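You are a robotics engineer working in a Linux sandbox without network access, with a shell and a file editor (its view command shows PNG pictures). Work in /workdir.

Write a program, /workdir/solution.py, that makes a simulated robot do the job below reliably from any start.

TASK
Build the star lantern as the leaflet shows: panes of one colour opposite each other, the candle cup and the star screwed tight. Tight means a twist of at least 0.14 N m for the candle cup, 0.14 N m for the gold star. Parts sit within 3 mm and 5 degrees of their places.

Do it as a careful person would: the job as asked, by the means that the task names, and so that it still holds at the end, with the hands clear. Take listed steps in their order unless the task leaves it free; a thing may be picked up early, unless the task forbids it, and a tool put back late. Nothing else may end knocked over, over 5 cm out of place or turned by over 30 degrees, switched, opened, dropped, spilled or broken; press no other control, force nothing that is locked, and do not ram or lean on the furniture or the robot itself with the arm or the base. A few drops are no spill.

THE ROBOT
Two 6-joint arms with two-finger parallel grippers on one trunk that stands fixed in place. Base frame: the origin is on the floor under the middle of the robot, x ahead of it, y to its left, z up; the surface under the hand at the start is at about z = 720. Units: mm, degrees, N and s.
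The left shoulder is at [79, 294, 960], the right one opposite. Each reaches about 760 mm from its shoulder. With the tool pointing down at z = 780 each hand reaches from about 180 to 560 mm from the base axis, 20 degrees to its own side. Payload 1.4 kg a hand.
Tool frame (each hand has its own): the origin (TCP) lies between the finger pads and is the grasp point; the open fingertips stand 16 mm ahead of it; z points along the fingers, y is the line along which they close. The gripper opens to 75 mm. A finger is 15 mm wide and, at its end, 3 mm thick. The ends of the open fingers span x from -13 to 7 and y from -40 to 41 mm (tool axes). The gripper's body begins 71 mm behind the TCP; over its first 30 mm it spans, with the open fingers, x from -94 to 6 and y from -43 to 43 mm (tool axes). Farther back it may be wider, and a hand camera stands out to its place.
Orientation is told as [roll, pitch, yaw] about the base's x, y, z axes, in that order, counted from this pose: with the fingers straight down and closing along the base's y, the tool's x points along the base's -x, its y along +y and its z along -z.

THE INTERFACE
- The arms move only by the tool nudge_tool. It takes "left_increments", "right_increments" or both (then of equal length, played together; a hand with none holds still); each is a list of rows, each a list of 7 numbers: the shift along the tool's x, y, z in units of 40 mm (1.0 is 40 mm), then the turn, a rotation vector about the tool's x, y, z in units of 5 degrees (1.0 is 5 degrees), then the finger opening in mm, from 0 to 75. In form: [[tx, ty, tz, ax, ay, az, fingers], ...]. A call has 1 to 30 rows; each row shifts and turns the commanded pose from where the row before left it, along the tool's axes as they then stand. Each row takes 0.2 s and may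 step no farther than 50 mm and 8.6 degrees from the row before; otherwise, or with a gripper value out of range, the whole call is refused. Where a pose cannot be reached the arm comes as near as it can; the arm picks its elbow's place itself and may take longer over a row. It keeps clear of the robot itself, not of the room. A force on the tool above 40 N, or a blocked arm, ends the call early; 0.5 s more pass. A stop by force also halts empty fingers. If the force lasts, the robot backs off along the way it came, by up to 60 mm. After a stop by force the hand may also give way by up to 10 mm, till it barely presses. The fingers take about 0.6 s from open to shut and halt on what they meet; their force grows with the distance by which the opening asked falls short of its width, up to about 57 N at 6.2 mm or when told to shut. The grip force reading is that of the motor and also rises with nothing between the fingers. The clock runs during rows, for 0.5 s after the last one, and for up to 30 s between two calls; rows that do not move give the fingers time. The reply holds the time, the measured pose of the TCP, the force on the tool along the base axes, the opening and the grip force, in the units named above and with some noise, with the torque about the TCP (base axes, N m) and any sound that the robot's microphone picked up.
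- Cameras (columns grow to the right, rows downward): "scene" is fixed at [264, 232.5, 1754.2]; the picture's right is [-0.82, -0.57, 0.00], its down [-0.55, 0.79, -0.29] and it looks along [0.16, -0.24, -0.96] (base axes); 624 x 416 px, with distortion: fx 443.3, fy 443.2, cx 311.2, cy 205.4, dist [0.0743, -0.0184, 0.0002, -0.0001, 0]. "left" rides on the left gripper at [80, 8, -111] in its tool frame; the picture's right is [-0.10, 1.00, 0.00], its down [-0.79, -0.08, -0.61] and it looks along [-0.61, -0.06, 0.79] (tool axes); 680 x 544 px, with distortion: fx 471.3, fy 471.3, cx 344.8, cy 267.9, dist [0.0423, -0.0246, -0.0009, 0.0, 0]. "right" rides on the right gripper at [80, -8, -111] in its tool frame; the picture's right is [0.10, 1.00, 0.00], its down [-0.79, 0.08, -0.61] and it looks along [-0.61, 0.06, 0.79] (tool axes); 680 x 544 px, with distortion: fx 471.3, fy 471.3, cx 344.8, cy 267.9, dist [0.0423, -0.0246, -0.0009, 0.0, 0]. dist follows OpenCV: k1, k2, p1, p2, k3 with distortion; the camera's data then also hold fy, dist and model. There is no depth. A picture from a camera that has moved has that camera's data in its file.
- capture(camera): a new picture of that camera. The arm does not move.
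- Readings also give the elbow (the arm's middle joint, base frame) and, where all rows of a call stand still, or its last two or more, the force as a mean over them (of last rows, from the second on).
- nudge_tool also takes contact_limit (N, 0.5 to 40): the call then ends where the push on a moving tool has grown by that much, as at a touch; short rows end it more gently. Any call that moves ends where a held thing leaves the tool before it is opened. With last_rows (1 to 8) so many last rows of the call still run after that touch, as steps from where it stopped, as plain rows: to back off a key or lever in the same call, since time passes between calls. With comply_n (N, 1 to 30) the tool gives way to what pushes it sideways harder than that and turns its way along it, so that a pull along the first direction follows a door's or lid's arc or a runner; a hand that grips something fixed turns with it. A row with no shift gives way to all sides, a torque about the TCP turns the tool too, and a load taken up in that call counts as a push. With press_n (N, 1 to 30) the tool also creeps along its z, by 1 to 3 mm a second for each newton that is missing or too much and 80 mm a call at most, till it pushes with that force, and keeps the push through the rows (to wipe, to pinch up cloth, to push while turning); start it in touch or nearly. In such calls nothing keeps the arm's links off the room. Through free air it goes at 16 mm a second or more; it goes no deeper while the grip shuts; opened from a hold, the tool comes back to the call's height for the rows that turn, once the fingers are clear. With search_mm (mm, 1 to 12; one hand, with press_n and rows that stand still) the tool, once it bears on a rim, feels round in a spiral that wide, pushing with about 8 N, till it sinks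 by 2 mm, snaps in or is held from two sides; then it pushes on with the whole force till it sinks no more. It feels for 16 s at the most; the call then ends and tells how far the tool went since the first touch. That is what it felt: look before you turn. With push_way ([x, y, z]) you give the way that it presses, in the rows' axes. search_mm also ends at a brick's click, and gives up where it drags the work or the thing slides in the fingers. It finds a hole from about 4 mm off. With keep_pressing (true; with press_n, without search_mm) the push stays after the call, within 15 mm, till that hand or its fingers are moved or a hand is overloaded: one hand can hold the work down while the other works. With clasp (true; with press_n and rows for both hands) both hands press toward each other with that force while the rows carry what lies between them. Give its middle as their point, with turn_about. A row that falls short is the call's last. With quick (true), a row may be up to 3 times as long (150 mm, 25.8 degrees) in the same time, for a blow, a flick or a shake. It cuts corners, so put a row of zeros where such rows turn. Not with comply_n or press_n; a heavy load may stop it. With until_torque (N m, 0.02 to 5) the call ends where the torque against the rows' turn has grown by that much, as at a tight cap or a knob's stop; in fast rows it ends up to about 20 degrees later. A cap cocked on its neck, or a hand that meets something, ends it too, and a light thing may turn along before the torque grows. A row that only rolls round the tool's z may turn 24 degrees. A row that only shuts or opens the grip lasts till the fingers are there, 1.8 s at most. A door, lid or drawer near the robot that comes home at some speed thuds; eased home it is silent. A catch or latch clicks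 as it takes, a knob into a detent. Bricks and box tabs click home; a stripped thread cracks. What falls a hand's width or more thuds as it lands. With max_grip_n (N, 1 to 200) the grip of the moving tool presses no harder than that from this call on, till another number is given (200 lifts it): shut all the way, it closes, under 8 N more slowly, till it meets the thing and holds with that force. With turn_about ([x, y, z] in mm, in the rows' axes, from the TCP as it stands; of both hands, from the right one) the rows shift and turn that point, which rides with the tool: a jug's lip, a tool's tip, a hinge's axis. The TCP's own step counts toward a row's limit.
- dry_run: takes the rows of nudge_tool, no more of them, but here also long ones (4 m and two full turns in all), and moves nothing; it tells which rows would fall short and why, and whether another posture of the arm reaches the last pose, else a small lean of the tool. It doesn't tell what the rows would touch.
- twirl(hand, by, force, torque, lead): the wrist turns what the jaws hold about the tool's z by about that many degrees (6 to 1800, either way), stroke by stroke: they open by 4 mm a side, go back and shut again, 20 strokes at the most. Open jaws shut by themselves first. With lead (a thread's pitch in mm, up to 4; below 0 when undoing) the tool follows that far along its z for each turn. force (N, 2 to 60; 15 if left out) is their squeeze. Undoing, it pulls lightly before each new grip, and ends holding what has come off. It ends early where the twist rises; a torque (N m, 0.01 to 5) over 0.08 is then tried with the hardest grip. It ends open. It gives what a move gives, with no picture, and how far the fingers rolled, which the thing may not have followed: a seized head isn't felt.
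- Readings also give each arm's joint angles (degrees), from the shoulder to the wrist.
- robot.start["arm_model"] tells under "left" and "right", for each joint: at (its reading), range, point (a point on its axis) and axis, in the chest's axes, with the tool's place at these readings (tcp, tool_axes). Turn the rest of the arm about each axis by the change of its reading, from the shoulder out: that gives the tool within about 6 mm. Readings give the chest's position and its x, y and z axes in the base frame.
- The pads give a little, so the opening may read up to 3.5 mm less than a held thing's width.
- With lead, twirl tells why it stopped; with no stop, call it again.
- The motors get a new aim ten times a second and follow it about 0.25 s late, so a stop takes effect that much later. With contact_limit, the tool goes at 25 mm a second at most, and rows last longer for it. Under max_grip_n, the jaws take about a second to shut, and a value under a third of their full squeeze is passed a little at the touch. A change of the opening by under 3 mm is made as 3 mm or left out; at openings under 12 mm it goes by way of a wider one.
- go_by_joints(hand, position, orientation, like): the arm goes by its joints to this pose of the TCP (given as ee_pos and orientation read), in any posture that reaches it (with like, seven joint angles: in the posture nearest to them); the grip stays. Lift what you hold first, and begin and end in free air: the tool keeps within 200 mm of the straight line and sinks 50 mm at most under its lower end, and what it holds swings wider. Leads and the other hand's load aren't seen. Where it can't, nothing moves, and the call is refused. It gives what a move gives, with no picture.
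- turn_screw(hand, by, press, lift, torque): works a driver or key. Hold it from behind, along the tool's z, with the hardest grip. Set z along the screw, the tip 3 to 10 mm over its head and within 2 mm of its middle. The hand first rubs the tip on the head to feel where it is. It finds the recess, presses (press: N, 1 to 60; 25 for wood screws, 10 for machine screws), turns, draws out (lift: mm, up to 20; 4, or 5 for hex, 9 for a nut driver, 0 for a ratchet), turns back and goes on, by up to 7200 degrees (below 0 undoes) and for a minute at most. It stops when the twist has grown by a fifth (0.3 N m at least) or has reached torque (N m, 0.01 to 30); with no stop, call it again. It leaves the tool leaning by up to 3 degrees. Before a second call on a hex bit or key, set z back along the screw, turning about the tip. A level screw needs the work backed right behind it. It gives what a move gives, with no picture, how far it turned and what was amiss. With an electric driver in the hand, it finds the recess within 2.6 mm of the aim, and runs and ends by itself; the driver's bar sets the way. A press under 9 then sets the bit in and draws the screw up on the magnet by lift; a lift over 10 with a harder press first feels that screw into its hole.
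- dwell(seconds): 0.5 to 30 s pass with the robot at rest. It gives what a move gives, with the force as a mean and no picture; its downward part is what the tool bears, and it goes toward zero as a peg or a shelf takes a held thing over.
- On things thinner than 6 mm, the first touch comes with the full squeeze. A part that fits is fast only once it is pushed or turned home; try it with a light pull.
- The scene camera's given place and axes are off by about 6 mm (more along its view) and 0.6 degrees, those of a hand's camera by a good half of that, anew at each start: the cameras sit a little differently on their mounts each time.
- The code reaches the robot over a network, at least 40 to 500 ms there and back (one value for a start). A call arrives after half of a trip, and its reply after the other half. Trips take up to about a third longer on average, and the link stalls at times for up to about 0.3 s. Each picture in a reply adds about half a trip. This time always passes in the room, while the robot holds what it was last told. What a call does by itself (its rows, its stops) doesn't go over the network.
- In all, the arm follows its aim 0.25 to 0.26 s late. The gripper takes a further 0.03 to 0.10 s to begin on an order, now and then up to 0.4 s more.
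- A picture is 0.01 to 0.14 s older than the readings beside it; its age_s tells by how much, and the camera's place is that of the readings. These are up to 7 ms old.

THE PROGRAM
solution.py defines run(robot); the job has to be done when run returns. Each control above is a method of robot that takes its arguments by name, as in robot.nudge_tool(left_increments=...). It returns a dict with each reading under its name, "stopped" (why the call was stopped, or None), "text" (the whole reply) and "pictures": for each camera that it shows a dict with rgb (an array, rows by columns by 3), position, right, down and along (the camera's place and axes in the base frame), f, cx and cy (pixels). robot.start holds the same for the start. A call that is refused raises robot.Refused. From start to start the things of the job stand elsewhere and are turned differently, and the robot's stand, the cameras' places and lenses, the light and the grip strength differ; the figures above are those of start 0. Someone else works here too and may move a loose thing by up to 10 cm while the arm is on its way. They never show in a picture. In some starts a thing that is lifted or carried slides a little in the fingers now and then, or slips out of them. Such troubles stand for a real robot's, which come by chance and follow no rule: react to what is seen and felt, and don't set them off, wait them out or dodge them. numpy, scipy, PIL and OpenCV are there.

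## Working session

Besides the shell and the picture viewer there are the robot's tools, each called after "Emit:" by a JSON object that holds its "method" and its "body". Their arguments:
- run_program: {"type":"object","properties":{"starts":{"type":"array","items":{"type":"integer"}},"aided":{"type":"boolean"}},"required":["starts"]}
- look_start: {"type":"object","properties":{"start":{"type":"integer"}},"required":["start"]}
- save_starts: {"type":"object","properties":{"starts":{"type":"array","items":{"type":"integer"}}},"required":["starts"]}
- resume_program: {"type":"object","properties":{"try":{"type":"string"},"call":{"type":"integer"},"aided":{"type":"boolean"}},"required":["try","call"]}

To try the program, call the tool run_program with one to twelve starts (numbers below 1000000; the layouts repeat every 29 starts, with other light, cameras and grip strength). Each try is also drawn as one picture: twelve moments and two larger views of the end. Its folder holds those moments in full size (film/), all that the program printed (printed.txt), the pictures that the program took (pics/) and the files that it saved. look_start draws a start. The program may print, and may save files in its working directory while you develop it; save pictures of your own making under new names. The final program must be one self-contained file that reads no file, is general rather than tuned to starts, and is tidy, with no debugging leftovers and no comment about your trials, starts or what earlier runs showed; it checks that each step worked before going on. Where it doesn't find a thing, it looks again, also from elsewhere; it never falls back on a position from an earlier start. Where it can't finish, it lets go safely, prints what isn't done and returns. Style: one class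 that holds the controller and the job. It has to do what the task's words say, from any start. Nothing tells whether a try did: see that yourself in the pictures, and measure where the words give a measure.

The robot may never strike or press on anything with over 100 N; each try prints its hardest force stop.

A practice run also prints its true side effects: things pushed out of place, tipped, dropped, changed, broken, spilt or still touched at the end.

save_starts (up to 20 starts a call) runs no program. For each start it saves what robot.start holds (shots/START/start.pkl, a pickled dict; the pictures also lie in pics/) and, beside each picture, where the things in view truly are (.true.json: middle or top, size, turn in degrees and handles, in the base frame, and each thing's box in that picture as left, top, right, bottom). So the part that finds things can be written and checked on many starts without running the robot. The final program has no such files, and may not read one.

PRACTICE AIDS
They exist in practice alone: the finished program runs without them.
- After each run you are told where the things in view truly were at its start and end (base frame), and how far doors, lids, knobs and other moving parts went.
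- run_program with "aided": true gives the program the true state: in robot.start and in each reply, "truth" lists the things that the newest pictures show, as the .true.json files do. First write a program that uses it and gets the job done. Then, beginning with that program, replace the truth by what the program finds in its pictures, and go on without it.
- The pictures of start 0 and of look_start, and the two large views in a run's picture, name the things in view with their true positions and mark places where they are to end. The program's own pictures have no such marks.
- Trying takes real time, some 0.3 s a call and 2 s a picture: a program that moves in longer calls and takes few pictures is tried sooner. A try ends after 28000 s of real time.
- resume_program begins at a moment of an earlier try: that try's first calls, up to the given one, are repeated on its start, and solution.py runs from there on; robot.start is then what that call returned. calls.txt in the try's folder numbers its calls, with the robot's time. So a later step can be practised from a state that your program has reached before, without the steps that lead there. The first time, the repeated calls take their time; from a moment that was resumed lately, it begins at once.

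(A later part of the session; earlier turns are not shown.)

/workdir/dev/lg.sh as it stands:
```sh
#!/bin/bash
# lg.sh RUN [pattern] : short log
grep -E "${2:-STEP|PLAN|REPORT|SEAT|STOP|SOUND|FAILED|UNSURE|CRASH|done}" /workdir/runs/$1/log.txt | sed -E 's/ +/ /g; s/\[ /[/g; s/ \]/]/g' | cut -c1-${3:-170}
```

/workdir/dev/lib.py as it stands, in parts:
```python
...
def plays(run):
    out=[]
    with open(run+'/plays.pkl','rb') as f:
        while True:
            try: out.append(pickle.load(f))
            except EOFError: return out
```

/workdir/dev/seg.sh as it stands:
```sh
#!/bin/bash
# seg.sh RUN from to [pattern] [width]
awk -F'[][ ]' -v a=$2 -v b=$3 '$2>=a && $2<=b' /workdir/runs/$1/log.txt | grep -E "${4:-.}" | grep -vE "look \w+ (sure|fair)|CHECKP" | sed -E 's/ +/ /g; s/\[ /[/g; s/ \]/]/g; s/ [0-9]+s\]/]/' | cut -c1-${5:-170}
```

```bash
cd /workdir; cat dev/sv.py; dev/lg.sh 032_start50 "STEP|PLAN|REPORT|SEAT|STOP|SOUND" | sed -n 1,60p | cut -c1-150; awk -F'[][ ]' '$2>=1044 && $2<=1062' runs/032_start50/log.txt | sed -E 's/ +/ /g' | cut -c1-200; ls runs/032_start50
```

```text
# sv.py run n1,n2,.. [radius px around focus (0 = whole)] [cell size] [cols] : overlays of saved looks -> tmp/m.png
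import sys,pickle,glob,os,cv2,numpy as np
run=glob.glob(f'/workdir/runs/{sys.argv[1]}*')[0];ns=[int(x) for x in sys.argv[2].split(',')]
r=int(sys.argv[3]) if len(sys.argv)>3 else 0;cell=int(sys.argv[4]) if len(sys.argv)>4 else 680;cols=int(sys.argv[5]) if len(sys.argv)>5 else 2
files=[f for f in sorted(glob.glob(run+'/pics/*.png'),key=lambda f:int(os.path.basename(f).split('_')[0])) if not os.path.basename(f).startswith('000_')]
out=[]
for n in ns:
    shot,name,pts,focus=pickle.load(open(f'{run}/v/{abs(n):04d}.pkl','rb'));im=cv2.imread(files[shot]);h,w=im.shape[:2]
    if r: x0,y0=int(np.clip(focus[0]-r,0,w-2*r)),int(np.clip(focus[1]-r,0,h-2*r));im=im[y0:y0+2*r,x0:x0+2*r]
    else: x0=y0=0
    sc=cell/im.shape[1];im=cv2.resize(im,None,fx=sc,fy=sc,interpolation=cv2.INTER_CUBIC)
    if n>0:
      for u in (pts-(x0,y0)+0.5)*sc-0.5: cv2.circle(im,tuple((u*8).astype(int)),7 if sc>1.4 else 4,(255,0,255),-1,cv2.LINE_AA,3)
    if name!='scene': im=np.ascontiguousarray(im[::-1,::-1])
    cv2.putText(im,f'{n} {name}',(3,14),0,0.5,(255,255,0),1);out.append(im)
h=max(i.shape[0] for i in out);W=np.zeros((h*((len(out)+cols-1)//cols),cell*min(cols,len(out))+2,3),np.uint8)
for j,i in enumerate(out): W[j//cols*h:j//cols*h+i.shape[0],j%cols*cell:j%cols*cell+i.shape[1]]=i
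cv2.imwrite('/workdir/tmp/m.png',W)
[0 0s] STEP -1 finding the parts cpu 2 MB 131
[33 92s] STEP 0 the candle cup cpu 19 MB 163
[36 102s] PLAN cup right 3.73 grip [0. 0. 25.] tilt 40 berth h0 lean0 cpu 1
[80 188s] SEAT cup 0.74 [0.21 -0.07 4.22 0.03 -0.1 -0.13]
[86 210s] STEP 1 screwing the cup tight cpu 32 MB 163
[300 712s] STEP 2 the candle cpu 51 MB 165
[304 723s] PLAN candle right 3.92 grip [0. 0. 52.] tilt 40 berth h0 lean0 cpu 0
[356 826s] SEAT candle 0.76 [0.1 0.02 -0.38 -0.02 0.08 -0.08]
[362 848s] STEP 3 laying the gold star ready cpu 61 MB 165
[369 886s] STEP 4 the far right post cpu 79 MB 166
[369 886s] PLAN post right 3.79 grip [0. 0. 112.] tilt 60 berth h0 lean0 cpu 0
[420 985s] SEAT post 0.79 [0.73 -0.88 0.11 -0.3 0.09 -0.11]
[426 1007s] STEP 5 the far left post cpu 89 MB 166
[426 1007s] PLAN post right 3.09 grip [-7.88 0. 113.39] tilt 80 via cpu 1
[456 1068s] PLAN post right 2.85 grip [0. 7.88 113.39] tilt 80 berth h0 lean0 cpu 0
[493 1147s] SEAT post 0.79 [0.09 -0.4 -0.36 -0.12 0.07 0.64]
[498 1168s] STEP 6 the near right post cpu 100 MB 166
[498 1168s] PLAN post left 4.24 grip [0. 0. 112.] tilt 70 berth h0 lean0 cpu 0
[560 1297s] SEAT post 0.73 [0.55 0.68 -0.29 -0.21 0.03 2.94]
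[565 1318s] STEP 7 the near left post cpu 115 MB 169
[565 1318s] PLAN post left 3.2 grip [0. 0. 95.] tilt 40 berth h0 lean0 cpu 0
[603 1394s] SEAT post 0.82 [0.31 0.04 0.17 -0.08 0.23 0.29]
[608 1414s] STEP 8 the far red pane cpu 122 MB 170
[608 1414s] PLAN pane right 3.62 grip [0. 0. 112.] tilt 70 berth h128 lean24 cpu 0
[812 1752s] SEAT pane 0.64 [-0.13 -0.04 -0.19 -0. 0.17 -0.11]
[818 1774s] STEP 9 the near red pane cpu 154 MB 170
[818 1774s] PLAN pane right 3.94 grip [0. 0. 112.] tilt 65 berth h128 lean8 cpu 0
[882 1893s] SEAT pane 0.79 [0.09 -0.02 0.39 -0. 0.15 -0.09]
[888 1914s] STEP 10 the left green pane cpu 164 MB 170
[888 1914s] PLAN pane right 3.22 grip [15. 0. 119.] tilt 65 berth h8 lean0 cpu 0
[951 2038s] SEAT pane 0.73 [-0.13 0.14 1.29 -0.24 0.07 -0.94]
[956 2056s] STEP 11 the right green pane cpu 176 MB 170
[956 2056s] PLAN pane right 3.53 grip [15. 0. 112.] tilt 55 berth h0 lean0 cpu 0
[1013 2167s] SEAT pane 0.62 [0.17 -0.05 0.07 -0.13 -0. 0.63]
[1018 2186s] STEP 12 the top frame cpu 187 MB 170
[1021 2193s] PLAN frame left 2.66 grip [10. 50. 20.] tilt 50 berth h0 lean0 cpu 0
[1234 2600s] REPORT Setback: the frame does not go in
[1234 2600s] PLAN frame left 2.81 grip [10. 50. 20.] tilt 50 berth h0 lean0 cpu 0
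[1424 2964s] REPORT Setback: the frame does not go in
[1424 2964s] PLAN frame left 3.2 grip [10. 50. 20.] tilt 50 berth h0 lean0 cpu 0
[1613 3322s] REPORT Setback: the frame does not go in
[1613 3322s] PLAN frame left 3.19 grip [10. 50. 20.] tilt 50 berth h0 lean0 cpu 0
[1798 3677s] REPORT Setback: the frame does not go in
[1798 3677s] PLAN frame left 3.17 grip [10. 50. 20.] tilt 50 via cpu 0
[1811 3702s] PLAN frame left 3.79 grip [-10. 50. 17.] tilt 50 berth h0 lean0 cpu 0
[1970 4003s] REPORT Setback: the lantern is not as it was
[1970 4003s] PLAN frame left 2.59 grip [-10. 50. 20.] tilt 60 berth h0 lean0 cpu 0
[1044 2242s] trim True 4 [ 0.62 -0.71 2.26 -0.12 -0.51 0.19] -> [ 0.25 -0.23 1.97 0.18 -0.56 -0.02]
[1044 2242s] line False [ 0.96 2.18 20.86 0.26 0.28 0.38]
[1045 2242s] look right UNSURE 0.32 354 chg [0. 0. 0. 0. 0. 0.] cpu 0.4
[1046 2242s] look left UNSURE 0.28 143 chg [0. 0. 0. 0. 0. 0.] cpu 0.4
[1046 2242s] measure frame 0.81 661 chg [-0.07 -0.57 0.08 0.01 -0.08 -0.22] vague 0.71 true [ 0.1 0.3 -0.3] t1 y180.0
[1046 2242s] obs [ 0.24 -0.75 4.22 -0.46 0.02 -0.2 ] base [-0.09 0.3 -0.32] [-0.18 0.08 -0.08] [ 0.3 -0.25 0.15] [0.06 0.06 0.39] [-0.12 -0.25 -0.03]
[1046 2242s] line True [-0.47 -0.6 4.29 -0.46 0.01 0.06]
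[1049 2250s] look right UNSURE 0.33 330 chg [0. 0. 0. 0. 0. 0.] cpu 0.5
[1050 2250s] look left UNSURE 0.28 146 chg [0. 0. 0. 0. 0. 0.] cpu 0.3
[1050 2250s] measure frame 0.8 586 chg [ 0.01 0.22 -0.16 0. 0.06 0.09] vague 0.8 true [ 0.8 0.4 -0. ] t1 y180.0
[1050 2250s] obs [-0.12 -0.7 5.06 -0.53 -0.02 0.11] base [-0.51 0.19 -0.39] [ 0.54 0.59 -0.01] [0.18 0.33 0.06] [-0.13 0.08 -0.16] [-0.05 -0.15 -0.03]
[1053 2257s] trim True 2 [ 0.91 -0.37 0.73 0.25 -0.4 -0.49] -> [-0.24 0.16 -0.32 0.29 0.03 -0.29]
[1053 2257s] line False [-0.55 -0.23 4.92 -0.52 -0.01 0.47]
[1054 2257s] look right UNSURE 0.31 324 chg [0. 0. 0. 0. 0. 0.] cpu 0.3
[1055 2257s] look left UNSURE 0.51 38 chg [0. 0. 0. 0. 0. 0.] cpu 0.3
[1055 2257s] measure frame 0.79 589 chg [-0.19 -0.01 -0.38 0.07 0.05 0.06] vague 0.8 true [ 0.7 0.2 -0.3] t1 y180.0
[1055 2257s] obs [ 0.63 -0.93 6.16 -0.54 -0.49 0.26] base [-0.37 0.3 -0.55] [ 0.6 0.26 -0.16] [ 0.18 -0.2 0.03] [-0.08 -0.24 -0.19] [ 0.19 -0.3 0.11]
[1055 2257s] line True [ 1.44 -0.8 6.23 -0.53 -0.49 0.17]
[1058 2273s] off SWUNG3 False [ 6.08 -3.05 1.39 -0.86 -1.14 0.17] F [-3.3 2. 3.6] aim-q [-0.03 3.04 0.36 1.42 -0.02 0.06] w 29.3
[1059 2273s] look right UNSURE 0.3 288 chg [0. 0. 0. 0. 0. 0.] cpu 0.4
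[1060 2273s] look left UNSURE 0.22 123 chg [0. 0. 0. 0. 0. 0.] cpu 0.3
[1060 2273s] measure frame 0.77 587 chg [ 0.35 0.17 0.42 -0.13 0.01 0.21] vague 1.31 true [ 0.8 -0.6 1.2] t2 y180.0
[1060 2273s] obs [ 6.43 -3.06 1.81 -0.99 -1.13 0.39] base [-0.68 0.51 -0.73] [0.14 0.26 0.07] [-0.18 0.2 -0.1 ] [ 0.05 -0.08 -0.73] [-0.16 0.02 -0.17]
calls.txt
ck
film
film.png
log.txt
pics
plays.pkl
printed.txt
solution.py
v
```

```bash
cd /workdir; python dev/sv.py 032_start50 1034,1045,1055,1059 0 680 2 2>&1 | tail -2; awk -F'[][ ]' '$2>=1005 && $2<=1043' runs/032_start50/log.txt | sed -E 's/ +/ /g' | cut -c1-200
```

```text
[1006 2152s] look left fair 0.46 316 chg [ 1.95 0.29 0.72 0.01 -0.44 0.29] cpu 0.3
[1007 2152s] look right UNSURE 0.42 405 chg [0. 0. 0. 0. 0. 0.] cpu 0.7
[1007 2152s] measure pane 0.2 16 chg [-0. -0.02 0.13 0.01 -0.07 -0.98] vague 21.36 true [ 2.3 -1. 9.3] t1 y0.0
[1010 2159s] look left sure 0.53 622 chg [ 1.39 0.88 -1.31 0.17 -0.12 0.26] cpu 0.5
[1010 2159s] measure pane 0.5 14 chg [-0.05 -1.12 4.72 1.19 -0.03 -0.71] vague 22.66 true [2.4 1.5 4.7] t1 y0.0
[1013 2167s] look right UNSURE 0.34 563 chg [0. 0. 0. 0. 0. 0.] cpu 1.0
[1013 2167s] measure pane 0.62 24 chg [-0. 0.13 0.05 -0.14 -0. 0.39] vague 7.7 true [ 2.7 -0.9 9.4] t1 y0.0
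[1013 2167s] SEAT pane 0.62 [ 0.17 -0.05 0.07 -0.13 -0. 0.63]
[1018 2186s] CHECKPOINT step12 1018
[1018 2186s] STEP 12 the top frame cpu 187 MB 170
[1021 2193s] look left sure 0.57 214 chg [ 0.55 -0.67 -0.89 -0.18 -0.13 0.16] cpu 0.3
[1021 2193s] measure frame 0.95 351 chg [-0.43 -1.32 -0.12 0.03 -0.04 -0.11] vague 0.37 true [0.7 0.3 0.1] t0 y-164.0
[1021 2193s] PLAN frame left 2.66 grip [10. 50. 20.] tilt 50 berth h0 lean0 cpu 0
[1024 2201s] look left fair 0.79 22 chg [ 0.37 -0.01 0.38 -0. -0.1 0. ] cpu 0.2
[1024 2201s] measure frame 0.76 363 chg [-2.33 -1.53 -0. 0.15 -0.19 -0. ] vague 3.21 true [3.1 1.8 0.1] t0 y-164.0
[1028 2209s] trim True 1 [-0.79 -0.06 -2.11 0.01 -0.04 0.07] -> [-0.24 0.22 -1.69 0.22 -0.15 -0.14]
[1031 2213s] grasp 0.73 315 chg [-0.82 0.34 -0.19 0.05 -0.01 0.34] w 29.3
[1031 2213s] TOOK frame 29.3 50.8
[1034 2221s] look left UNSURE 0.24 82 chg [0. 0. 0. 0. 0. 0.] cpu 0.3
[1034 2221s] measure frame 0.72 315 chg [-0.03 -0.46 0.18 -0.06 0.04 -0.05] vague 2.75 true [ 1.4 3.9 -1.2] t0 y-180.0
[1037 2230s] look right UNSURE 0.32 416 chg [0. 0. 0. 0. 0. 0.] cpu 0.4
[1038 2230s] look left UNSURE 0.32 82 chg [0. 0. 0. 0. 0. 0.] cpu 0.3
[1038 2230s] measure frame 0.82 655 chg [ 0.64 2.2 -1.02 0.19 0.26 -0.2 ] vague 0.67 true [0.3 0.5 0.1] t0 y-180.0
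```

View /workdir/tmp/m.png

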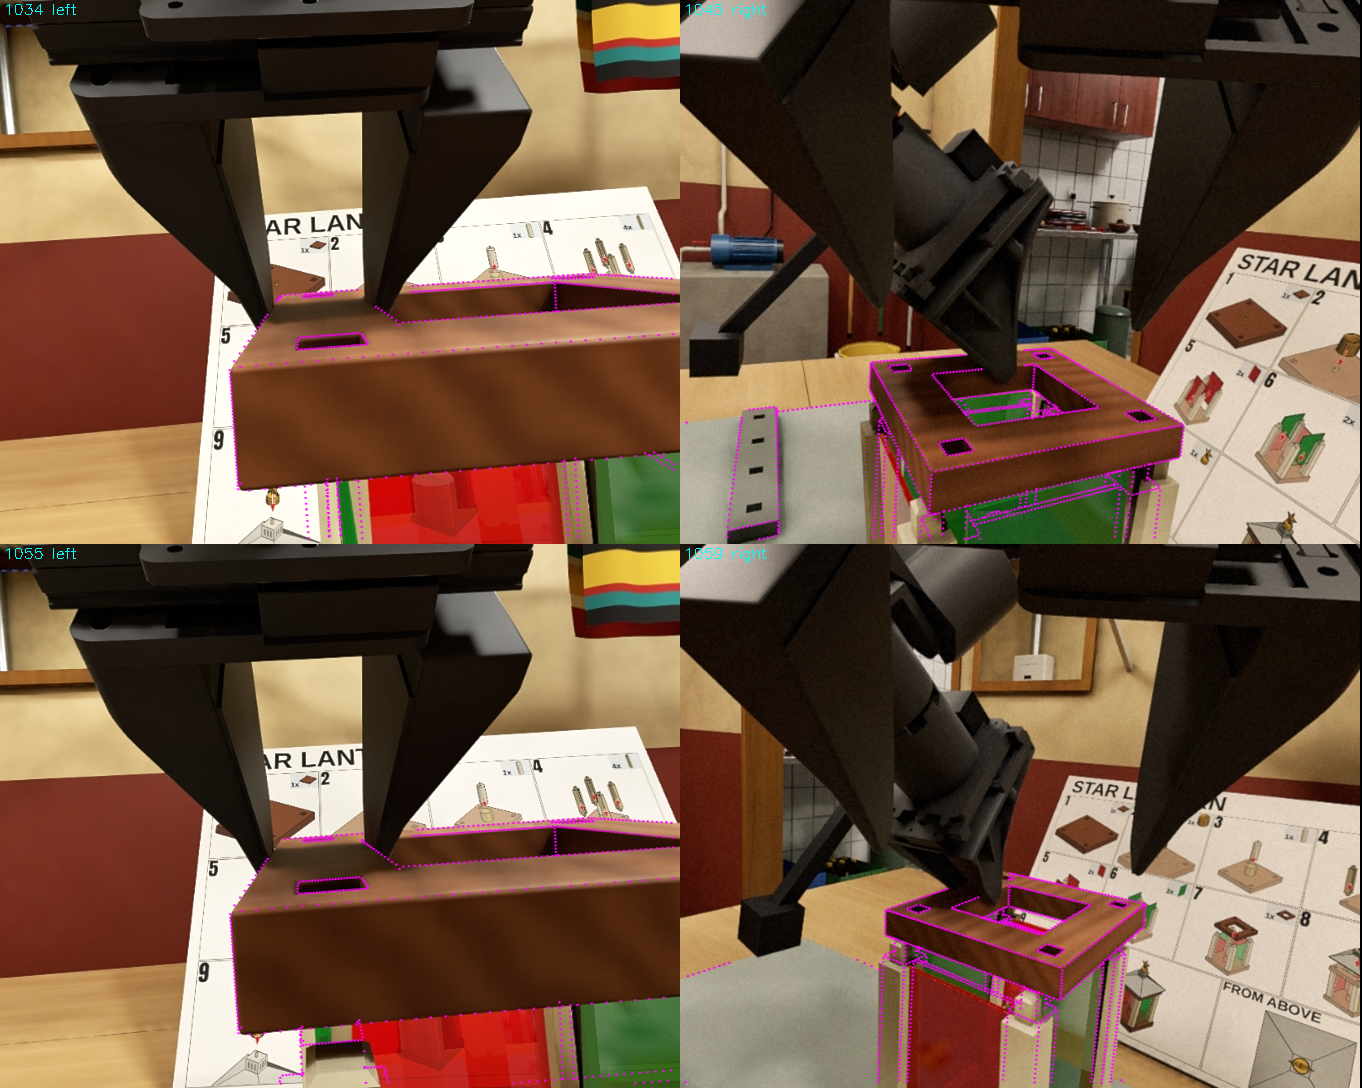

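```bash
cd /workdir; dev/seg.sh 032_start50 608 1013 "STEP|SWUNG|LETGO|SEAT|obs" 190 | awk '/obs/{o=$0;next}{if(o)print o;o="";print}' | cut -c1-190; grep -E "look" runs/032_start50/log.txt | awk -F'[][ ]' '$2>=600 && $2<=1013 {printf "%s:%s ", $2, $8}'
```

```text
[608] STEP 8 the far red pane cpu 122 MB 170
[753] obs [2.12 -0.05 19.54 0.74 -1.93 -0.12] base [-0.64 -0.8 0.03] [-0. -0.07 -0.68] [0.28 -0.31 0.9]
[756] off SWUNG3 False [6.2 1.96 -0.09 0.73 -1.64 0.21] F [-7.2 -0.3 0.9] aim-q [0. 2.56 0.29 1.55 -0.28 -0.36] w 2.3
[799] obs [2.4 1.14 18.45 0.38 -1.81 0.31] base [-0.53 -0.06 -0.01] [-0.05 -0.11 -0.89] [0.25 -0.34 -0.04]
[800] off SWUNG1 True [-0.13 0.29 -5.02 -0.12 0.27 0.23] F [-4.8 -0.2 0.9] aim-q [0.01 1.94 0.28 -0.25 -0.01 -0.06] w 2.3
[802] obs [-0.11 0.52 -3.79 -0.26 0.14 0.5] base [0.28 -0.11 -0.2] [0.05 -0.26 -0.74] [0.11 -0.32 0.7]
[812] SEAT pane 0.64 [-0.13 -0.04 -0.19 -0. 0.17 -0.11]
[818] STEP 9 the near red pane cpu 154 MB 170
[869] obs [2.78 -0.24 18.32 0.32 -1.8 0.08] base [0.23 0.17 -0.38] [0.17 0.42 0.24] [-0.11 0.03 -0.19]
[870] off SWUNG1 True [-0.31 -1.23 -4.86 -0.3 0.53 0.09] F [-3.4 -0.8 1.6] aim-q [0. 1.87 0.11 -0.02 -0.01 0.01] w 2.3
[872] obs [-0.05 -0.27 -4.28 0.36 0.59 0.13] base [0.39 0.22 -0.43] [-0.01 0.21 0.11] [-0.05 -0.12 -0.02]
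[882] SEAT pane 0.79 [0.09 -0.02 0.39 -0. 0.15 -0.09]
[888] STEP 10 the left green pane cpu 164 MB 170
[935] obs [1.04 1.81 18.63 1.01 -1.24 0.19] base [0.05 0.9 -0.05] [-0.02 -0.11 -0.61] [0.01 -0.01 0.13]
[937] off SWUNG2 True [-2.97 -0.57 -15.48 -0.69 1.4 0.08] F [-1.8 -1.4 0.8] aim-q [0. 1.62 0.1 -0.17 -0.01 0.19] w 1.9
[938] off LETGO [-1.25 -2.55 -115.97 -0.6 0.24 -0.16] F [0.2 1. 1.5] aim-q [-0.04 0.49 0.25 -1.14 0.32 -0.26] w 1.9
[951] SEAT pane 0.73 [-0.13 0.14 1.29 -0.24 0.07 -0.94]
[956] STEP 11 the right green pane cpu 176 MB 170
[996] obs [0.46 0.69 19.86 0.41 -2.52 0.34] base [-0.19 -0.05 0.09] [-0.81 0.35 -0.19] [-0.09 -0.05 -0.12]
[998] off SWUNG2 True [-4.15 -1.27 -13.37 -1.04 0.54 0.22] F [-4.1 -2. -0.1] aim-q [0. 1.53 0.27 -0.27 0.04 -0.02] w 1.9
[1000] off LETGO [0.45 -2.62 -120.05 -0.07 -0.4 -0.94] F [2. 1.2 6.] aim-q [0. 3.34 2.01 4.08 0.65 0.31] w 1.9
[1013] SEAT pane 0.62 [0.17 -0.05 0.07 -0.13 -0. 0.63]
602:0.72 603:0.7 614:0.51 624:0.44 628:0.6 629:0.31 638:0.76 639:0.52 642:0.65 643:0.46 650:0.66 651:0.38 661:0.67 662:0.47 672:0.66 673:0.37 682:0.65 683:0.39 687:0.66 688:0.44 692:0.65 693:0.39 701:0.55 705:0.7 706:0.56 715:0.77 716:0.45 720:0.63 721:0.43 730:0.66 731:0.37 737:0.66 738:0.43 747:0.66 748:0.38 752:0.66 753:0.34 757:0.42 758:0.51 763:0.34 766:0.7 767:0.23 772:0.76 773:0.44 776:0.63 777:0.44 788:0.65 789:0.4 798:0.65 799:0.41 801:0.59 802:0.63 811:0.65 812:0.56 823:0.54 834:0.0 837:0.68 838:0.0 849:0.74 850:0.0 857:0.73 858:0.0 862:0.72 863:0.0 868:0.78 869:0.0 871:0.75 872:0.0 881:0.74 882:0.0 893:0.66 904:0.0 907:0.74 908:0.0 918:0.78 919:0.0 923:0.79 924:0.0 927:0.67 928:0.0 934:0.72 935:0.0 944:0.29 945:0.56 948:0.51 951:0.34 959:0.78 970:0.0 973:0.27 974:0.0 979:0.27 980:0.0 983:0.44 984:0.0 995:0.42 996:0.0 1006:0.46 1007:0.42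 1010:0.53 1013:0.34 
```

```bash
cd /workdir; python dev/sv.py 032_start50 934,944,945,948,951,973 0 450 3 2>&1 | tail -2; awk -F'[][ ]' '$2>=934 && $2<=951' runs/032_start50/log.txt | sed -E 's/ +/ /g' | cut -c1-200; cat dev/pp.py; python dev/pp.py 032_start50 935 943
```

```text
[934 2000s] look left sure 0.72 438 chg [ 0.25 -0.13 -0.06 -0.04 -0.02 -0.08] cpu 0.4
[935 2000s] look right UNSURE 0.0 0 chg [0. 0. 0. 0. 0. 0.] cpu 0.2
[935 2000s] measure pane 0.84 175 chg [-0.19 0.09 0.23 -0.09 -0.03 0.05] vague 1.88 true [ 0.6 -0.5 -0.2] t2 y0.0
[935 2000s] obs [ 1.04 1.81 18.63 1.01 -1.24 0.19] base [ 0.05 0.9 -0.05] [-0.02 -0.11 -0.61] [ 0.01 -0.01 0.13]
[935 2000s] line True [ 1.1 1.77 18.64 1.01 -1.24 0.14]
[937 2009s] off SWUNG2 True [ -2.97 -0.57 -15.48 -0.69 1.4 0.08] F [-1.8 -1.4 0.8] aim-q [ 0. 1.62 0.1 -0.17 -0.01 0.19] w 1.9
[938 2014s] off LETGO [ -1.25 -2.55 -115.97 -0.6 0.24 -0.16] F [0.2 1. 1.5] aim-q [-0.04 0.49 0.25 -1.14 0.32 -0.26] w 1.9
[944 2023s] look left UNSURE 0.29 248 chg [0. 0. 0. 0. 0. 0.] cpu 0.5
[945 2023s] look right sure 0.56 219 chg [ 1.52 -1.84 0.59 0.04 -0.1 -0.14] cpu 0.3
[945 2023s] measure pane 0.09 15 chg [-0. -0.04 0.23 0.04 -0.06 -0.79] vague 31.64 true [-1.9 -0.8 11.2] t1 y0.0
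[948 2030s] look left fair 0.51 507 chg [-0.44 0.8 0.23 -0.03 0.06 0.11] cpu 0.4
[948 2030s] measure pane 0.25 16 chg [-0. 0.14 -0.63 -0.15 0.02 0.38] vague 24.88 true [-1.6 -1.4 11.9] t1 y0.0
[951 2038s] look right UNSURE 0.34 561 chg [0. 0. 0. 0. 0. 0.] cpu 0.8
[951 2038s] measure pane 0.73 29 chg [ 0.04 0.26 1.32 -0.25 0.06 -1.72] vague 9.57 true [-1.7 -0.8 10.1] t1 y0.0
[951 2038s] SEAT pane 0.73 [-0.13 0.14 1.29 -0.24 0.07 -0.94]
import sys;sys.path.insert(0,'/workdir/dev')
from lib import *
np.set_printoptions(precision=2,suppress=True,linewidth=200,sign=' ',floatmode='fixed')
P=plays('/workdir/runs/'+sys.argv[1]);a,b=int(sys.argv[2]),int(sys.argv[3])
for p in P:
    if a<=p['n']<=b:
        if p['tag']=='trim': print(p['n'],'pulse',p['aims'][0]-p['rest']-p['q0'],'want',p['aims'][-1]-p['rest']-p['q0'],'gone',p['q1']-p['q0'],p['text'])
        else: print(p['n'],len(p['aims']),'q',p['q1'].round(0),'aim-q',p['aims'][-1]-p['rest']-p['q1'],p['text'])
935 10 q [ 34.00  52.00 -42.00 -67.00 -30.00 -16.00] aim-q [ 0.00  2.20  0.10 -0.16  0.00 -0.03] 
936 14 q [ 34.00  53.00 -42.00 -67.00 -30.00 -16.00] aim-q [ 0.00  1.61  0.10 -0.16 -0.01  0.20] 
937 20 q [ 34.00  56.00 -24.00 -89.00 -30.00 -16.00] aim-q [-0.04  0.49  0.25 -1.15  0.32 -0.26] 
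938 2 q [ 34.00  56.00 -24.00 -89.00 -30.00 -15.00] aim-q [-0.01  0.01 -0.07  0.02  0.00 -0.02] 
939 1 q [ 34.00  56.00 -24.00 -89.00 -30.00 -15.00] aim-q [-0.01  0.01 -0.05  0.02  0.01 -0.02] 
940 2 q [ 34.00  56.00 -24.00 -89.00 -30.00 -15.00] aim-q [-0.01  0.01 -0.05  0.02  0.01 -0.03] 
941 13 q [ 37.00  47.00 -11.00 -93.00 -33.00 -17.00] aim-q [-0.06  0.09 -0.42  0.69  0.08  0.09] 
942 1 q [ 37.00  47.00 -11.00 -93.00 -33.00 -17.00] aim-q [-0.05  0.08 -0.43  0.70  0.09  0.09] 
```

View /workdir/tmp/m.png

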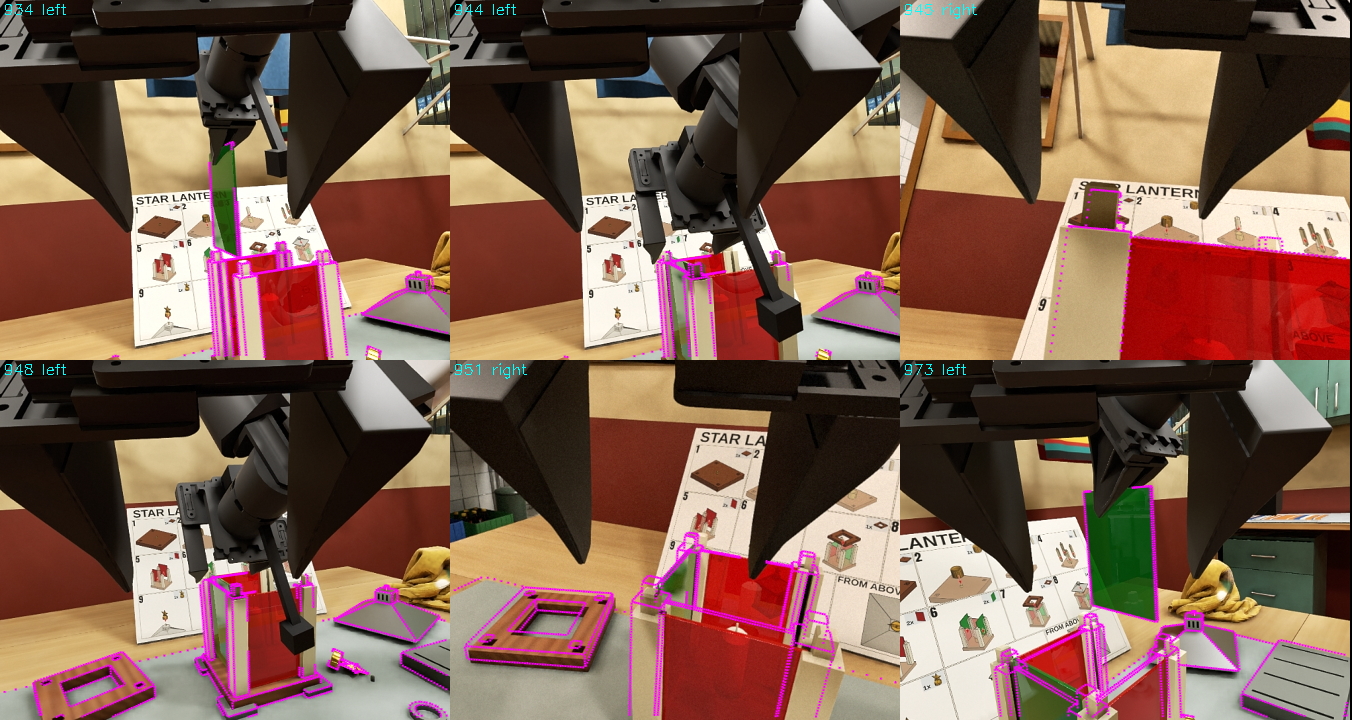

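```bash
cd /workdir; for r in 40 29 31 32; do echo == $r; dev/seg.sh 032_start$r 480 1160 "STEP (8|9|1)|PLAN pane|SWUNG|LETGO|SEAT (pane|frame)|line True|REPORT" 120 | awk '/line True/{o=$0;next}{if(o&&/SWUNG/)print o;o="";print}' | sed -E 's/ F \[.*//; s/cpu.*//' | awk '/STEP 8/{p=1} p' | head -44; done
```

```text
== 40
[597] STEP 8 the far red pane 
[597] PLAN pane right 3.83 grip [0. 0. 112.] tilt 65 berth h128 lean20 
[646] line True [2.36 0.46 19.06 0.25 -1.77 0.04]
[647] off SWUNG1 True [-0.88 0.35 -6.01 -0.03 0.42 0.07]
[659] SEAT pane 0.62 [0.08 0.18 0.21 0. 0.18 0.07]
[665] STEP 9 the near red pane 
[665] PLAN pane right 2.66 grip [15. 0. 119.] tilt 70 berth h8 lean0 
[726] line True [3.45 0.22 18.49 0.08 -1.87 0.43]
[728] off SWUNG2 True [-0.65 -0.34 -15.17 -0.46 1.67 0.46]
[729] off LETGO [-0.95 1.02 -118.69 0.15 0.28 -0.32]
[736] SEAT pane 0.73 [0.03 -0.21 -0.08 0.01 0.01 -0.79]
[741] STEP 10 the left green pane 
[741] PLAN pane right 3.53 grip [15. 0. 112.] tilt 55 berth h0 lean0 
[772] line True [1.48 0.77 19.41 1.09 -1.6 0.15]
[774] off SWUNG2 True [-3.05 -1.65 -14.63 -0.55 1.28 0.12]
[776] off LETGO [-0.54 -0.5 -131.28 -0.07 0.43 -0.2]
[789] SEAT pane 0.75 [-0.41 -0.33 -0.21 0.24 -0.02 0.72]
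[793] STEP 11 the right green pane 
[793] PLAN pane right 3.75 grip [15. 0. 112.] tilt 45 berth h0 lean0 
[830] line True [0.8 0.18 16.84 0.7 -1.85 0.27]
[831] off SWUNG1 True [-2.71 -0.87 -6.95 -0.07 0.48 0.27]
[833] off LETGO [-3.91 -1.48 -122.8 -0.1 0.6 -0.32]
[846] SEAT pane 0.78 [0.29 -0.14 0.73 -0.2 0.02 -0.95]
[851] STEP 12 the top frame 
[888] line True [0.96 -0.46 6.21 -0.33 -0.4 0.02]
[891] off SWUNG3 False [5.65 -3.11 1.21 -0.66 -1.08 0.15]
[962] line True [1.66 -0.57 5.51 -0.99 -0.31 -0.55]
[965] off SWUNG3 False [7.95 -2.39 3.86 -1.23 -1.47 -0.11]
[1009] line True [0.64 -0.76 6.63 -0.79 -0.09 0.31]
[1012] off SWUNG3 False [4.97 -2.34 0.71 -0.86 -0.65 0.57]
[1043] line True [-0.5 -0.49 3.47 -0.52 0.11 0.09]
[1046] off SWUNG3 False [3.38 -2.34 -1.24 -0.83 -0.58 0.22]
[1090] line True [0.82 -0.95 4.32 -0.38 -0.8 -0.21]
[1093] off SWUNG3 False [2.61 -1.17 -1.35 -0.46 -1.11 0.01]
[1134] line True [0.14 -0.14 5.1 -0.89 0.05 0.25]
[1137] off SWUNG3 False [2.48 -0.6 -2.34 -0.81 -0.21 0.62]
[1141] off LETGO [4.52 0.01 -3.47 0.43 -1.78 -0.74]
[1154] SEAT frame 0.14 [-0.59 0.3 -0.03 0.13 -0.09 -0.18]
[1154] REPORT Setback: the frame is not on its seat
[1160] REPORT Setback: the frame is not where it was
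== 29
[523] STEP 8 the far red pane 
[523] PLAN pane right 3.12 grip [0. 0. 112.] tilt 70 berth h128 lean8 
[527] REPORT Setback: no free way for the right arm
[527] PLAN pane right 3.09 grip [15. 0. 119.] tilt 70 berth h128 lean8 
[578] line True [2.5 0.88 18.72 0.64 -1.84 -0.03]
[581] off SWUNG3 False [3.81 3.73 -1.45 0.7 -0.5 0.17]
[639] line True [1.75 -0.23 18.58 0.38 -1.9 0.3]
[642] off SWUNG3 False [3.74 2.86 -0.6 0.43 -0.44 0.58]
[732] line True [1.81 -0.24 18.42 0.72 -1.55 0.04]
[733] off SWUNG1 True [0.03 -1.17 -14.24 -0.22 1.07 0.02]
[752] SEAT pane 0.8 [0.85 -0.06 -0.31 -0.02 0.02 0.11]
[757] STEP 9 the near red pane 
[757] PLAN pane right 3.48 grip [15. 0. 112.] tilt 55 berth h0 lean0 
[802] line True [2.03 1.03 16.82 0.89 -1.64 -0.14]
[805] off SWUNG3 True [-3.37 1.08 -14.53 -0.12 1.77 -0.05]
[807] off LETGO [-2.18 0.37 -131.12 -0.15 0.25 0.26]
[814] SEAT pane 0.66 [0.32 -0.06 1.22 0.08 0.37 0.45]
[819] STEP 10 the left green pane 
[819] PLAN pane right 3.16 grip [15. 0. 119.] tilt 60 berth h0 lean0 
[882] line True [-0.44 1.4 18.67 1.39 -1.07 0.27]
[884] off SWUNG2 True [-2.45 0.31 -13.21 -0.24 0.97 0.12]
[886] off LETGO [-1.8 -2.12 -131.68 -0.5 0.29 0.19]
[899] SEAT pane 0.65 [0. -0.26 0.11 0.09 0.01 0.64]
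[899] REPORT Setback: the pane is not on its seat
[903] PLAN pane right 3.28 grip [0. 0. 119.] tilt 60 berth h24 lean0 
[958] line True [0.12 1.53 17.67 1.28 -1.25 0.04]
[961] off SWUNG3 False [-0.03 2.61 -1.86 0.55 -0.07 -0.2]
[993] line True [-0.33 2.12 19.69 1.72 -1.13 0.08]
[996] off SWUNG3 False [-1.27 3.05 -2.64 0.97 0.25 -0.26]
[1028] line True [0.78 2.02 20.28 1.58 -1.29 0.44]
[1031] off SWUNG3 False [0.38 2.94 -2.18 0.7 0.05 0.25]
[1087] line True [0.19 1.13 18.35 1.13 -1.33 0.28]
[1090] off SWUNG3 False [1.32 3.6 -2.01 0.43 -0.23 0.14]
[1130] line True [1. 1.59 19.52 1.29 -1.34 0.21]
[1133] off SWUNG3 False [0.16 0.7 -2.41 0.21 -0.04 0.04]
== 31
[597] STEP 8 the far red pane 
[597] PLAN pane right 2.85 grip [15. 0. 119.] tilt 70 berth h128 lean8 
[601] REPORT Setback: no free way for the right arm
[601] PLAN pane right 2.71 grip [15. 0. 119.] tilt 70 berth h128 lean8 
[605] REPORT Setback: no free way for the right arm
[605] PLAN pane right 2.5 grip [15. 0. 119.] tilt 70 berth h128 lean8 
[609] REPORT Setback: no free way for the right arm
[609] PLAN pane right 3.4 grip [15. 0. 119.] tilt 70 berth h128 lean8 
[683] line True [1.94 0.35 18.01 0.71 -1.44 -0.17]
[685] off SWUNG2 True [-2.69 -0.62 -3.6 0.14 1.06 -0.41]
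[697] SEAT pane 0.51 [0.03 0.26 0.08 -0.05 0.24 0.43]
[703] STEP 9 the near red pane 
[703] PLAN pane right 3.54 grip [15. 0. 112.] tilt 50 berth h0 lean0 
[740] line True [2.28 1.05 18.99 0.66 -2.1 -0.15]
[741] off SWUNG1 True [-1.49 -1.17 -8.24 -0.68 0.52 -0.14]
[743] off LETGO [-2.64 -2.96 -130.33 -0.71 0.66 -0.47]
[750] SEAT pane 0.67 [0.1 -0.01 0.86 -0.01 -0.44 -0.1]
[755] STEP 10 the left green pane 
[755] PLAN pane right 3.26 grip [15. 0. 119.] tilt 60 berth h0 lean0 
[798] line True [0.16 1.73 16.89 1.91 -1.15 -0.12]
[800] off SWUNG2 True [-3.98 -1.07 -14.82 0.06 1.23 -0.37]
[802] off LETGO [-3.38 -1.84 -131.4 -0.28 0.7 0.13]
[815] SEAT pane 0.68 [-0.47 -0.34 0.06 0.16 0. 0.78]
[815] REPORT Setback: the pane is not on its seat
[818] PLAN pane right 3.24 grip [15. 0. 119.] tilt 60 berth h24 lean0 
[861] line True [0.69 1.93 16.58 1.3 -1.33 0.09]
[864] off SWUNG3 False [1.75 3.88 -2.1 0.76 -0.4 -0.12]
[924] line True [0.32 2.08 17.7 1.9 -1.09 0.24]
[927] off SWUNG3 False [2.89 5.99 -1.21 1.66 -0.39 -0.09]
[990] REPORT Setback: the pane is not seen in the hand
[990] PLAN pane right 2.86 grip [15. 0. 119.] tilt 65 berth h24 lean0 
[1013] line True [1.16 1.48 19.19 1.67 -1.29 -0.26]
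[1016] off SWUNG3 False [4.42 6.08 -1.22 1.51 -0.61 -0.52]
[1099] line True [0.58 1.89 18.1 1.07 -1.23 0.1]
[1102] off SWUNG3 False [1.9 4.35 -1.66 0.45 -0.16 -0.17]
[1106] REPORT Setback: a goal of the right arm is out of reach
[1106] PLAN pane right 3.19 grip [15. 0. 119.] tilt 60 berth h24 lean0 
[1106] REPORT Setback: a goal of the right arm is out of reach
[1106] PLAN pane right 3.74 grip [15. 0. 119.] tilt 60 berth h24 lean0 
[1106] REPORT Setback: a goal of the right arm is out of reach
[1106] PLAN pane right 4.0 grip [15. 0. 119.] tilt 60 berth h24 lean0 
[1106] REPORT Setback: a goal of the right arm is out of reach
[1106] PLAN pane right 2.11 grip [15. 0. 119.] tilt 60 berth h24 lean0 
[1106] REPORT Setback: a goal of the right arm is out of reach
== 32
[512] STEP 8 the far red pane 
[512] PLAN pane right 3.56 grip [0. 0. 112.] tilt 75 berth h128 lean8 
[516] REPORT Setback: no free way for the right arm
[516] PLAN pane right 3.67 grip [0. 0. 112.] tilt 75 berth h128 lean8 
[520] REPORT Setback: no free way for the right arm
[520] PLAN pane right 3.4 grip [0. 0. 119.] tilt 75 berth h128 lean8 
[524] REPORT Setback: no free way for the right arm
[524] PLAN pane right 3.37 grip [0. 0. 112.] tilt 75 berth h128 lean8 
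[528] REPORT Setback: no free way for the right arm
[528] PLAN pane right 3.53 grip [0. 0. 112.] tilt 75 berth h128 lean8 
[586] line True [1.47 0.43 17.17 0.55 -1.46 -0.04]
[587] off SWUNG1 True [-0.73 -0.51 -4.78 -0.16 0.36 -0.07]
[599] SEAT pane 0.52 [0.02 -0.28 0.45 0.15 0.21 -1.01]
[605] STEP 9 the near red pane 
[605] PLAN pane right 3.24 grip [15. 0. 119.] tilt 60 berth h0 lean0 
[656] line True [1.66 0.61 16.1 0.48 -1.89 -0.05]
[657] off SWUNG1 True [-1.55 -1.05 -9.08 -0.78 0.3 0.02]
[659] off LETGO [-1.85 -1.66 -129.86 -0.41 0.5 0.02]
[666] SEAT pane 0.67 [0.26 0.36 -0.15 0.07 -0.03 -0.69]
[671] STEP 10 the left green pane 
[671] PLAN pane right 2.62 grip [15. 0. 119.] tilt 70 berth h8 lean0 
[725] line True [1.45 1.38 17.92 1.72 -1.01 -0.1]
[726] off SWUNG1 True [-0.93 -0.94 -7.94 0.05 0.59 -0.17]
[727] off LETGO [0.72 -0.94 -118.9 0.09 -0.09 0.65]
[740] SEAT pane 0.77 [0.22 -0.22 0.02 0.15 -0.02 0.66]
[745] STEP 11 the right green pane 
[745] PLAN pane right 3.53 grip [15. 0. 119.] tilt 55 berth h0 lean0 
[789] line True [0.98 1.44 17.18 0.99 -1.34 0.22]
[792] off SWUNG3 False [7.86 6.31 -1.85 0.64 -0.88 -0.05]
[796] REPORT Setback: a goal of the right arm is out of reach
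[796] PLAN pane right 3.01 grip [15. 0. 119.] tilt 50 berth h0 lean0 
[796] REPORT Setback: a goal of the right arm is out of reach
[796] PLAN pane right 3.28 grip [15. 0. 119.] tilt 50 berth h0 lean0 
[796] REPORT Setback: a goal of the right arm is out of reach
[796] PLAN pane right 3.39 grip [15. 0. 119.] tilt 50 berth h0 lean0 
[796] REPORT Setback: a goal of the right arm is out of reach
[796] PLAN pane right 3.65 grip [15. 0. 119.] tilt 50 berth h0 lean0 
[796] REPORT Setback: a goal of the right arm is out of reach
[796] PLAN pane right 2.04 grip [15. 0. 119.] tilt 50 berth h0 lean0 
[796] REPORT Setback: a goal of the right arm is out of reach
[796] PLAN pane right 4.26 grip [15. 0. 119.] tilt 50 berth h0 lean0 
[796] REPORT Setback: a goal of the right arm is out of reach
[796] PLAN pane right 4.24 grip [15. 0. 119.] tilt 50 berth h0 lean0 
[796] REPORT Setback: a goal of the right arm is out of reach
```

```bash
cd /workdir; for r in 39 57; do echo == $r; dev/seg.sh 032_start$r 480 1640 "STEP (8|9|1)|PLAN pane|SWUNG|LETGO|SEAT (pane|frame)|line True|REPORT" 120 | awk '/line True/{o=$0;next}{if(o&&/SWUNG/)print o;o="";print}' | sed -E 's/ F \[.*//; s/cpu.*//' | awk '/STEP 8/{p=1} p' | head -44; done; python - <<'E'
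import sys;sys.path.insert(0,'/workdir/dev')
from lib import *
import glob,collections
c=collections.Counter()
for r in glob.glob('/workdir/runs/032*'):
    for p in plays(r):
        if p['text']: c[p['text'][:70]]+=1
print(c.most_common(12))
E
```

```text
== 39
[732] STEP 8 the far red pane 
[732] PLAN pane right 3.65 grip [0. 0. 112.] tilt 60 berth h128 lean32 
[799] line True [2.18 -0.11 17.4 -0.16 -2.01 0.31]
[802] off SWUNG3 False [6.68 0.92 -2.06 -0.19 -1.55 0.36]
[858] line True [1.97 0.91 19.79 -0.03 -2.07 0.05]
[861] off SWUNG3 False [7.37 2.25 -2.69 -0.09 -1.66 0.07]
[896] line True [2.26 -0.55 18.48 0.09 -1.8 0.02]
[898] off SWUNG2 True [3.32 -0.14 -3.18 -0.12 -0.55 0.04]
[936] line True [2.83 0.72 21.51 -0.01 -2.14 -0.18]
[938] off SWUNG2 True [3.51 0.96 -3.33 -0.24 -0.66 -0.17]
[992] line True [1.93 1.51 19.46 0.2 -1.92 -0.17]
[995] off SWUNG3 False [8.09 2.92 -1.66 -0. -1.83 0.21]
[1030] line True [2.14 0.23 17.9 0.35 -1.62 -0.17]
[1033] off SWUNG3 False [7.19 0.95 -2.35 0.23 -1.33 -0.06]
[1037] REPORT Setback: the pane does not go in
[1037] PLAN pane right 3.33 grip [0. 0. 112.] tilt 60 berth h128 lean32 
[1070] line True [1.86 0.65 17.15 -0.08 -1.95 0.07]
[1073] off SWUNG3 False [8.07 1.95 -2.82 -0.13 -1.71 0.09]
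[1104] line True [2.45 0.33 19.72 0.1 -2.18 0.2]
[1107] off SWUNG3 False [6.81 1.76 -2.93 -0.06 -1.68 0.31]
[1148] line True [1.95 0.47 18.23 0.38 -1.5 -0.15]
[1151] off SWUNG3 False [6.96 2.67 -2.09 0.45 -1.15 0.1]
[1199] line True [2.5 0.41 19.76 0.67 -1.51 -0.23]
[1202] off SWUNG3 False [7.51 1.3 -2.49 0.57 -0.94 -0.22]
[1237] line True [1.8 0.71 18.44 0.35 -1.62 0.06]
[1240] off SWUNG3 False [6.81 2.36 -1.66 0.42 -1.4 0.25]
[1292] line True [2.55 0.03 19.27 0.36 -1.75 -0.2]
[1295] off SWUNG3 False [7.49 0.82 -2.18 0.17 -1.4 -0.03]
[1299] REPORT Setback: the pane does not go in
[1299] PLAN pane right 3.24 grip [0. 0. 112.] tilt 60 berth h128 lean32 
[1338] line True [1.84 -0.16 17.6 0.01 -1.77 0.02]
[1341] off SWUNG3 False [6.22 0.5 -2.81 -0.09 -1.48 0.06]
[1394] line True [1.92 0.16 16.19 -0.54 -2.04 0.21]
[1396] off SWUNG2 True [4.92 0.47 -3.3 -0.81 -1.48 0.38]
[1430] line True [2.1 0.75 18.86 0.18 -2.02 0.16]
[1431] off SWUNG1 True [1.87 0.46 -3.02 -0.27 -0.63 0.36]
[1443] SEAT pane 0.74 [-0.02 0.16 0.24 -0.18 0.11 0.39]
[1449] STEP 9 the near red pane 
[1449] PLAN pane right 3.92 grip [0. 0. 112.] tilt 65 berth h128 lean16 
[1499] line True [1.77 0.42 17.37 0.32 -1.53 -0.2]
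[1502] off SWUNG3 False [10.03 4.23 1.36 0.74 -1.81 0.33]
[1535] line True [2.1 0.45 19.73 0.29 -1.99 -0.07]
[1538] off SWUNG3 False [10.17 2.84 0.35 0.49 -1.94 0.1]
[1575] line True [2.62 0.65 18.06 0.47 -1.69 -0.31]
== 57
[804] STEP 8 the far red pane 
[804] PLAN pane right 3.9 grip [0. 0. 112.] tilt 60 berth h128 lean24 
[844] line True [2.57 -0.92 18.37 0.2 -1.61 -0.54]
[845] off SWUNG1 True [-0.38 -1.07 -5.01 0.01 0.59 -0.49]
[857] SEAT pane 0.67 [-0.14 0.13 0.25 -0.1 -0.08 -0.36]
[862] STEP 9 the near red pane 
[862] PLAN pane right 3.77 grip [15. 0. 112.] tilt 60 berth h128 lean8 
[898] line True [3.2 -0.26 19.8 -0.01 -2.22 -0.45]
[901] off SWUNG3 False [9.88 7.06 -0.25 1.41 -1.12 0.08]
[935] line True [2.96 0.31 20.53 -0.13 -2.22 -0.49]
[938] off SWUNG3 False [9.46 7.81 -0.34 1.37 -0.96 0.03]
[976] line True [2.84 -0.1 17.79 0.4 -2.08 -0.38]
[979] off SWUNG3 False [8.8 7.45 -1.54 1.91 -0.94 0.19]
[1034] line True [3.2 -0.15 20.18 0.05 -2.26 -0.41]
[1037] off SWUNG3 False [7.99 7.44 -0.76 1.61 -0.82 0.13]
[1065] line True [2.42 -0.34 17.13 0.11 -2.42 0.15]
[1068] off SWUNG3 False [9.55 6.66 -0.86 1.46 -1.61 0.66]
[1107] line True [2.83 0.84 20.23 0.17 -2.21 -0.03]
[1110] off SWUNG3 False [7.05 8.5 -0.73 1.73 -0.82 0.5]
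[1114] REPORT Setback: the pane does not go in
[1114] PLAN pane right 4.06 grip [15. 0. 112.] tilt 60 berth h128 lean8 
[1139] line True [2.71 0.19 18.93 0.06 -2.3 0.15]
[1142] off SWUNG3 False [9.05 6.83 -0.66 1.34 -1.33 0.63]
[1172] line True [2.38 -0.03 18.72 0.66 -1.9 -0.24]
[1175] off SWUNG3 False [4.97 6.25 -1.34 1.99 -0.17 0.24]
[1216] line True [2.78 0.54 20.03 0.37 -2.06 -0.1]
[1219] off SWUNG3 False [5.81 6.56 -1.15 1.52 -0.51 0.34]
[1249] line True [2.22 0.43 18.85 0.32 -2.62 0.33]
[1252] off SWUNG3 False [9.21 6.57 -0.82 1.35 -1.6 0.78]
[1283] line True [2.45 0.62 18.84 0.11 -2.4 0.11]
[1286] off SWUNG3 False [6.59 8.76 -0.52 1.77 -1.01 0.73]
[1324] line True [2.72 0.17 19.08 0.01 -2.54 0.43]
[1327] off SWUNG3 False [7.58 6.91 -1.17 1.32 -1.28 0.92]
[1331] REPORT Setback: the pane does not go in
[1331] PLAN pane right 3.7 grip [15. 0. 112.] tilt 60 berth h128 lean8 
[1364] line True [3.2 -0.19 20.96 0.42 -2.26 -0.14]
[1367] off SWUNG3 False [8.09 6.94 -0.65 1.83 -0.92 0.41]
[1404] line True [2.05 0.03 17.39 -0.31 -2.09 0.06]
[1407] off SWUNG3 False [5.88 6.2 -0.27 0.87 -0.72 0.5]
[1475] line True [2.77 0.09 19.35 0.61 -1.66 -0.54]
[1478] off SWUNG3 False [6.54 6.79 -0.9 1.93 -0.21 -0.05]
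[1514] line True [2.96 0.92 19.59 -0.14 -2.19 -0.35]
[1517] off SWUNG3 False [9.89 7.81 0.1 1.17 -1.27 0.13]
[1538] line True [2.57 0.19 19.02 -0.13 -2.02 -0.5]
[]
```

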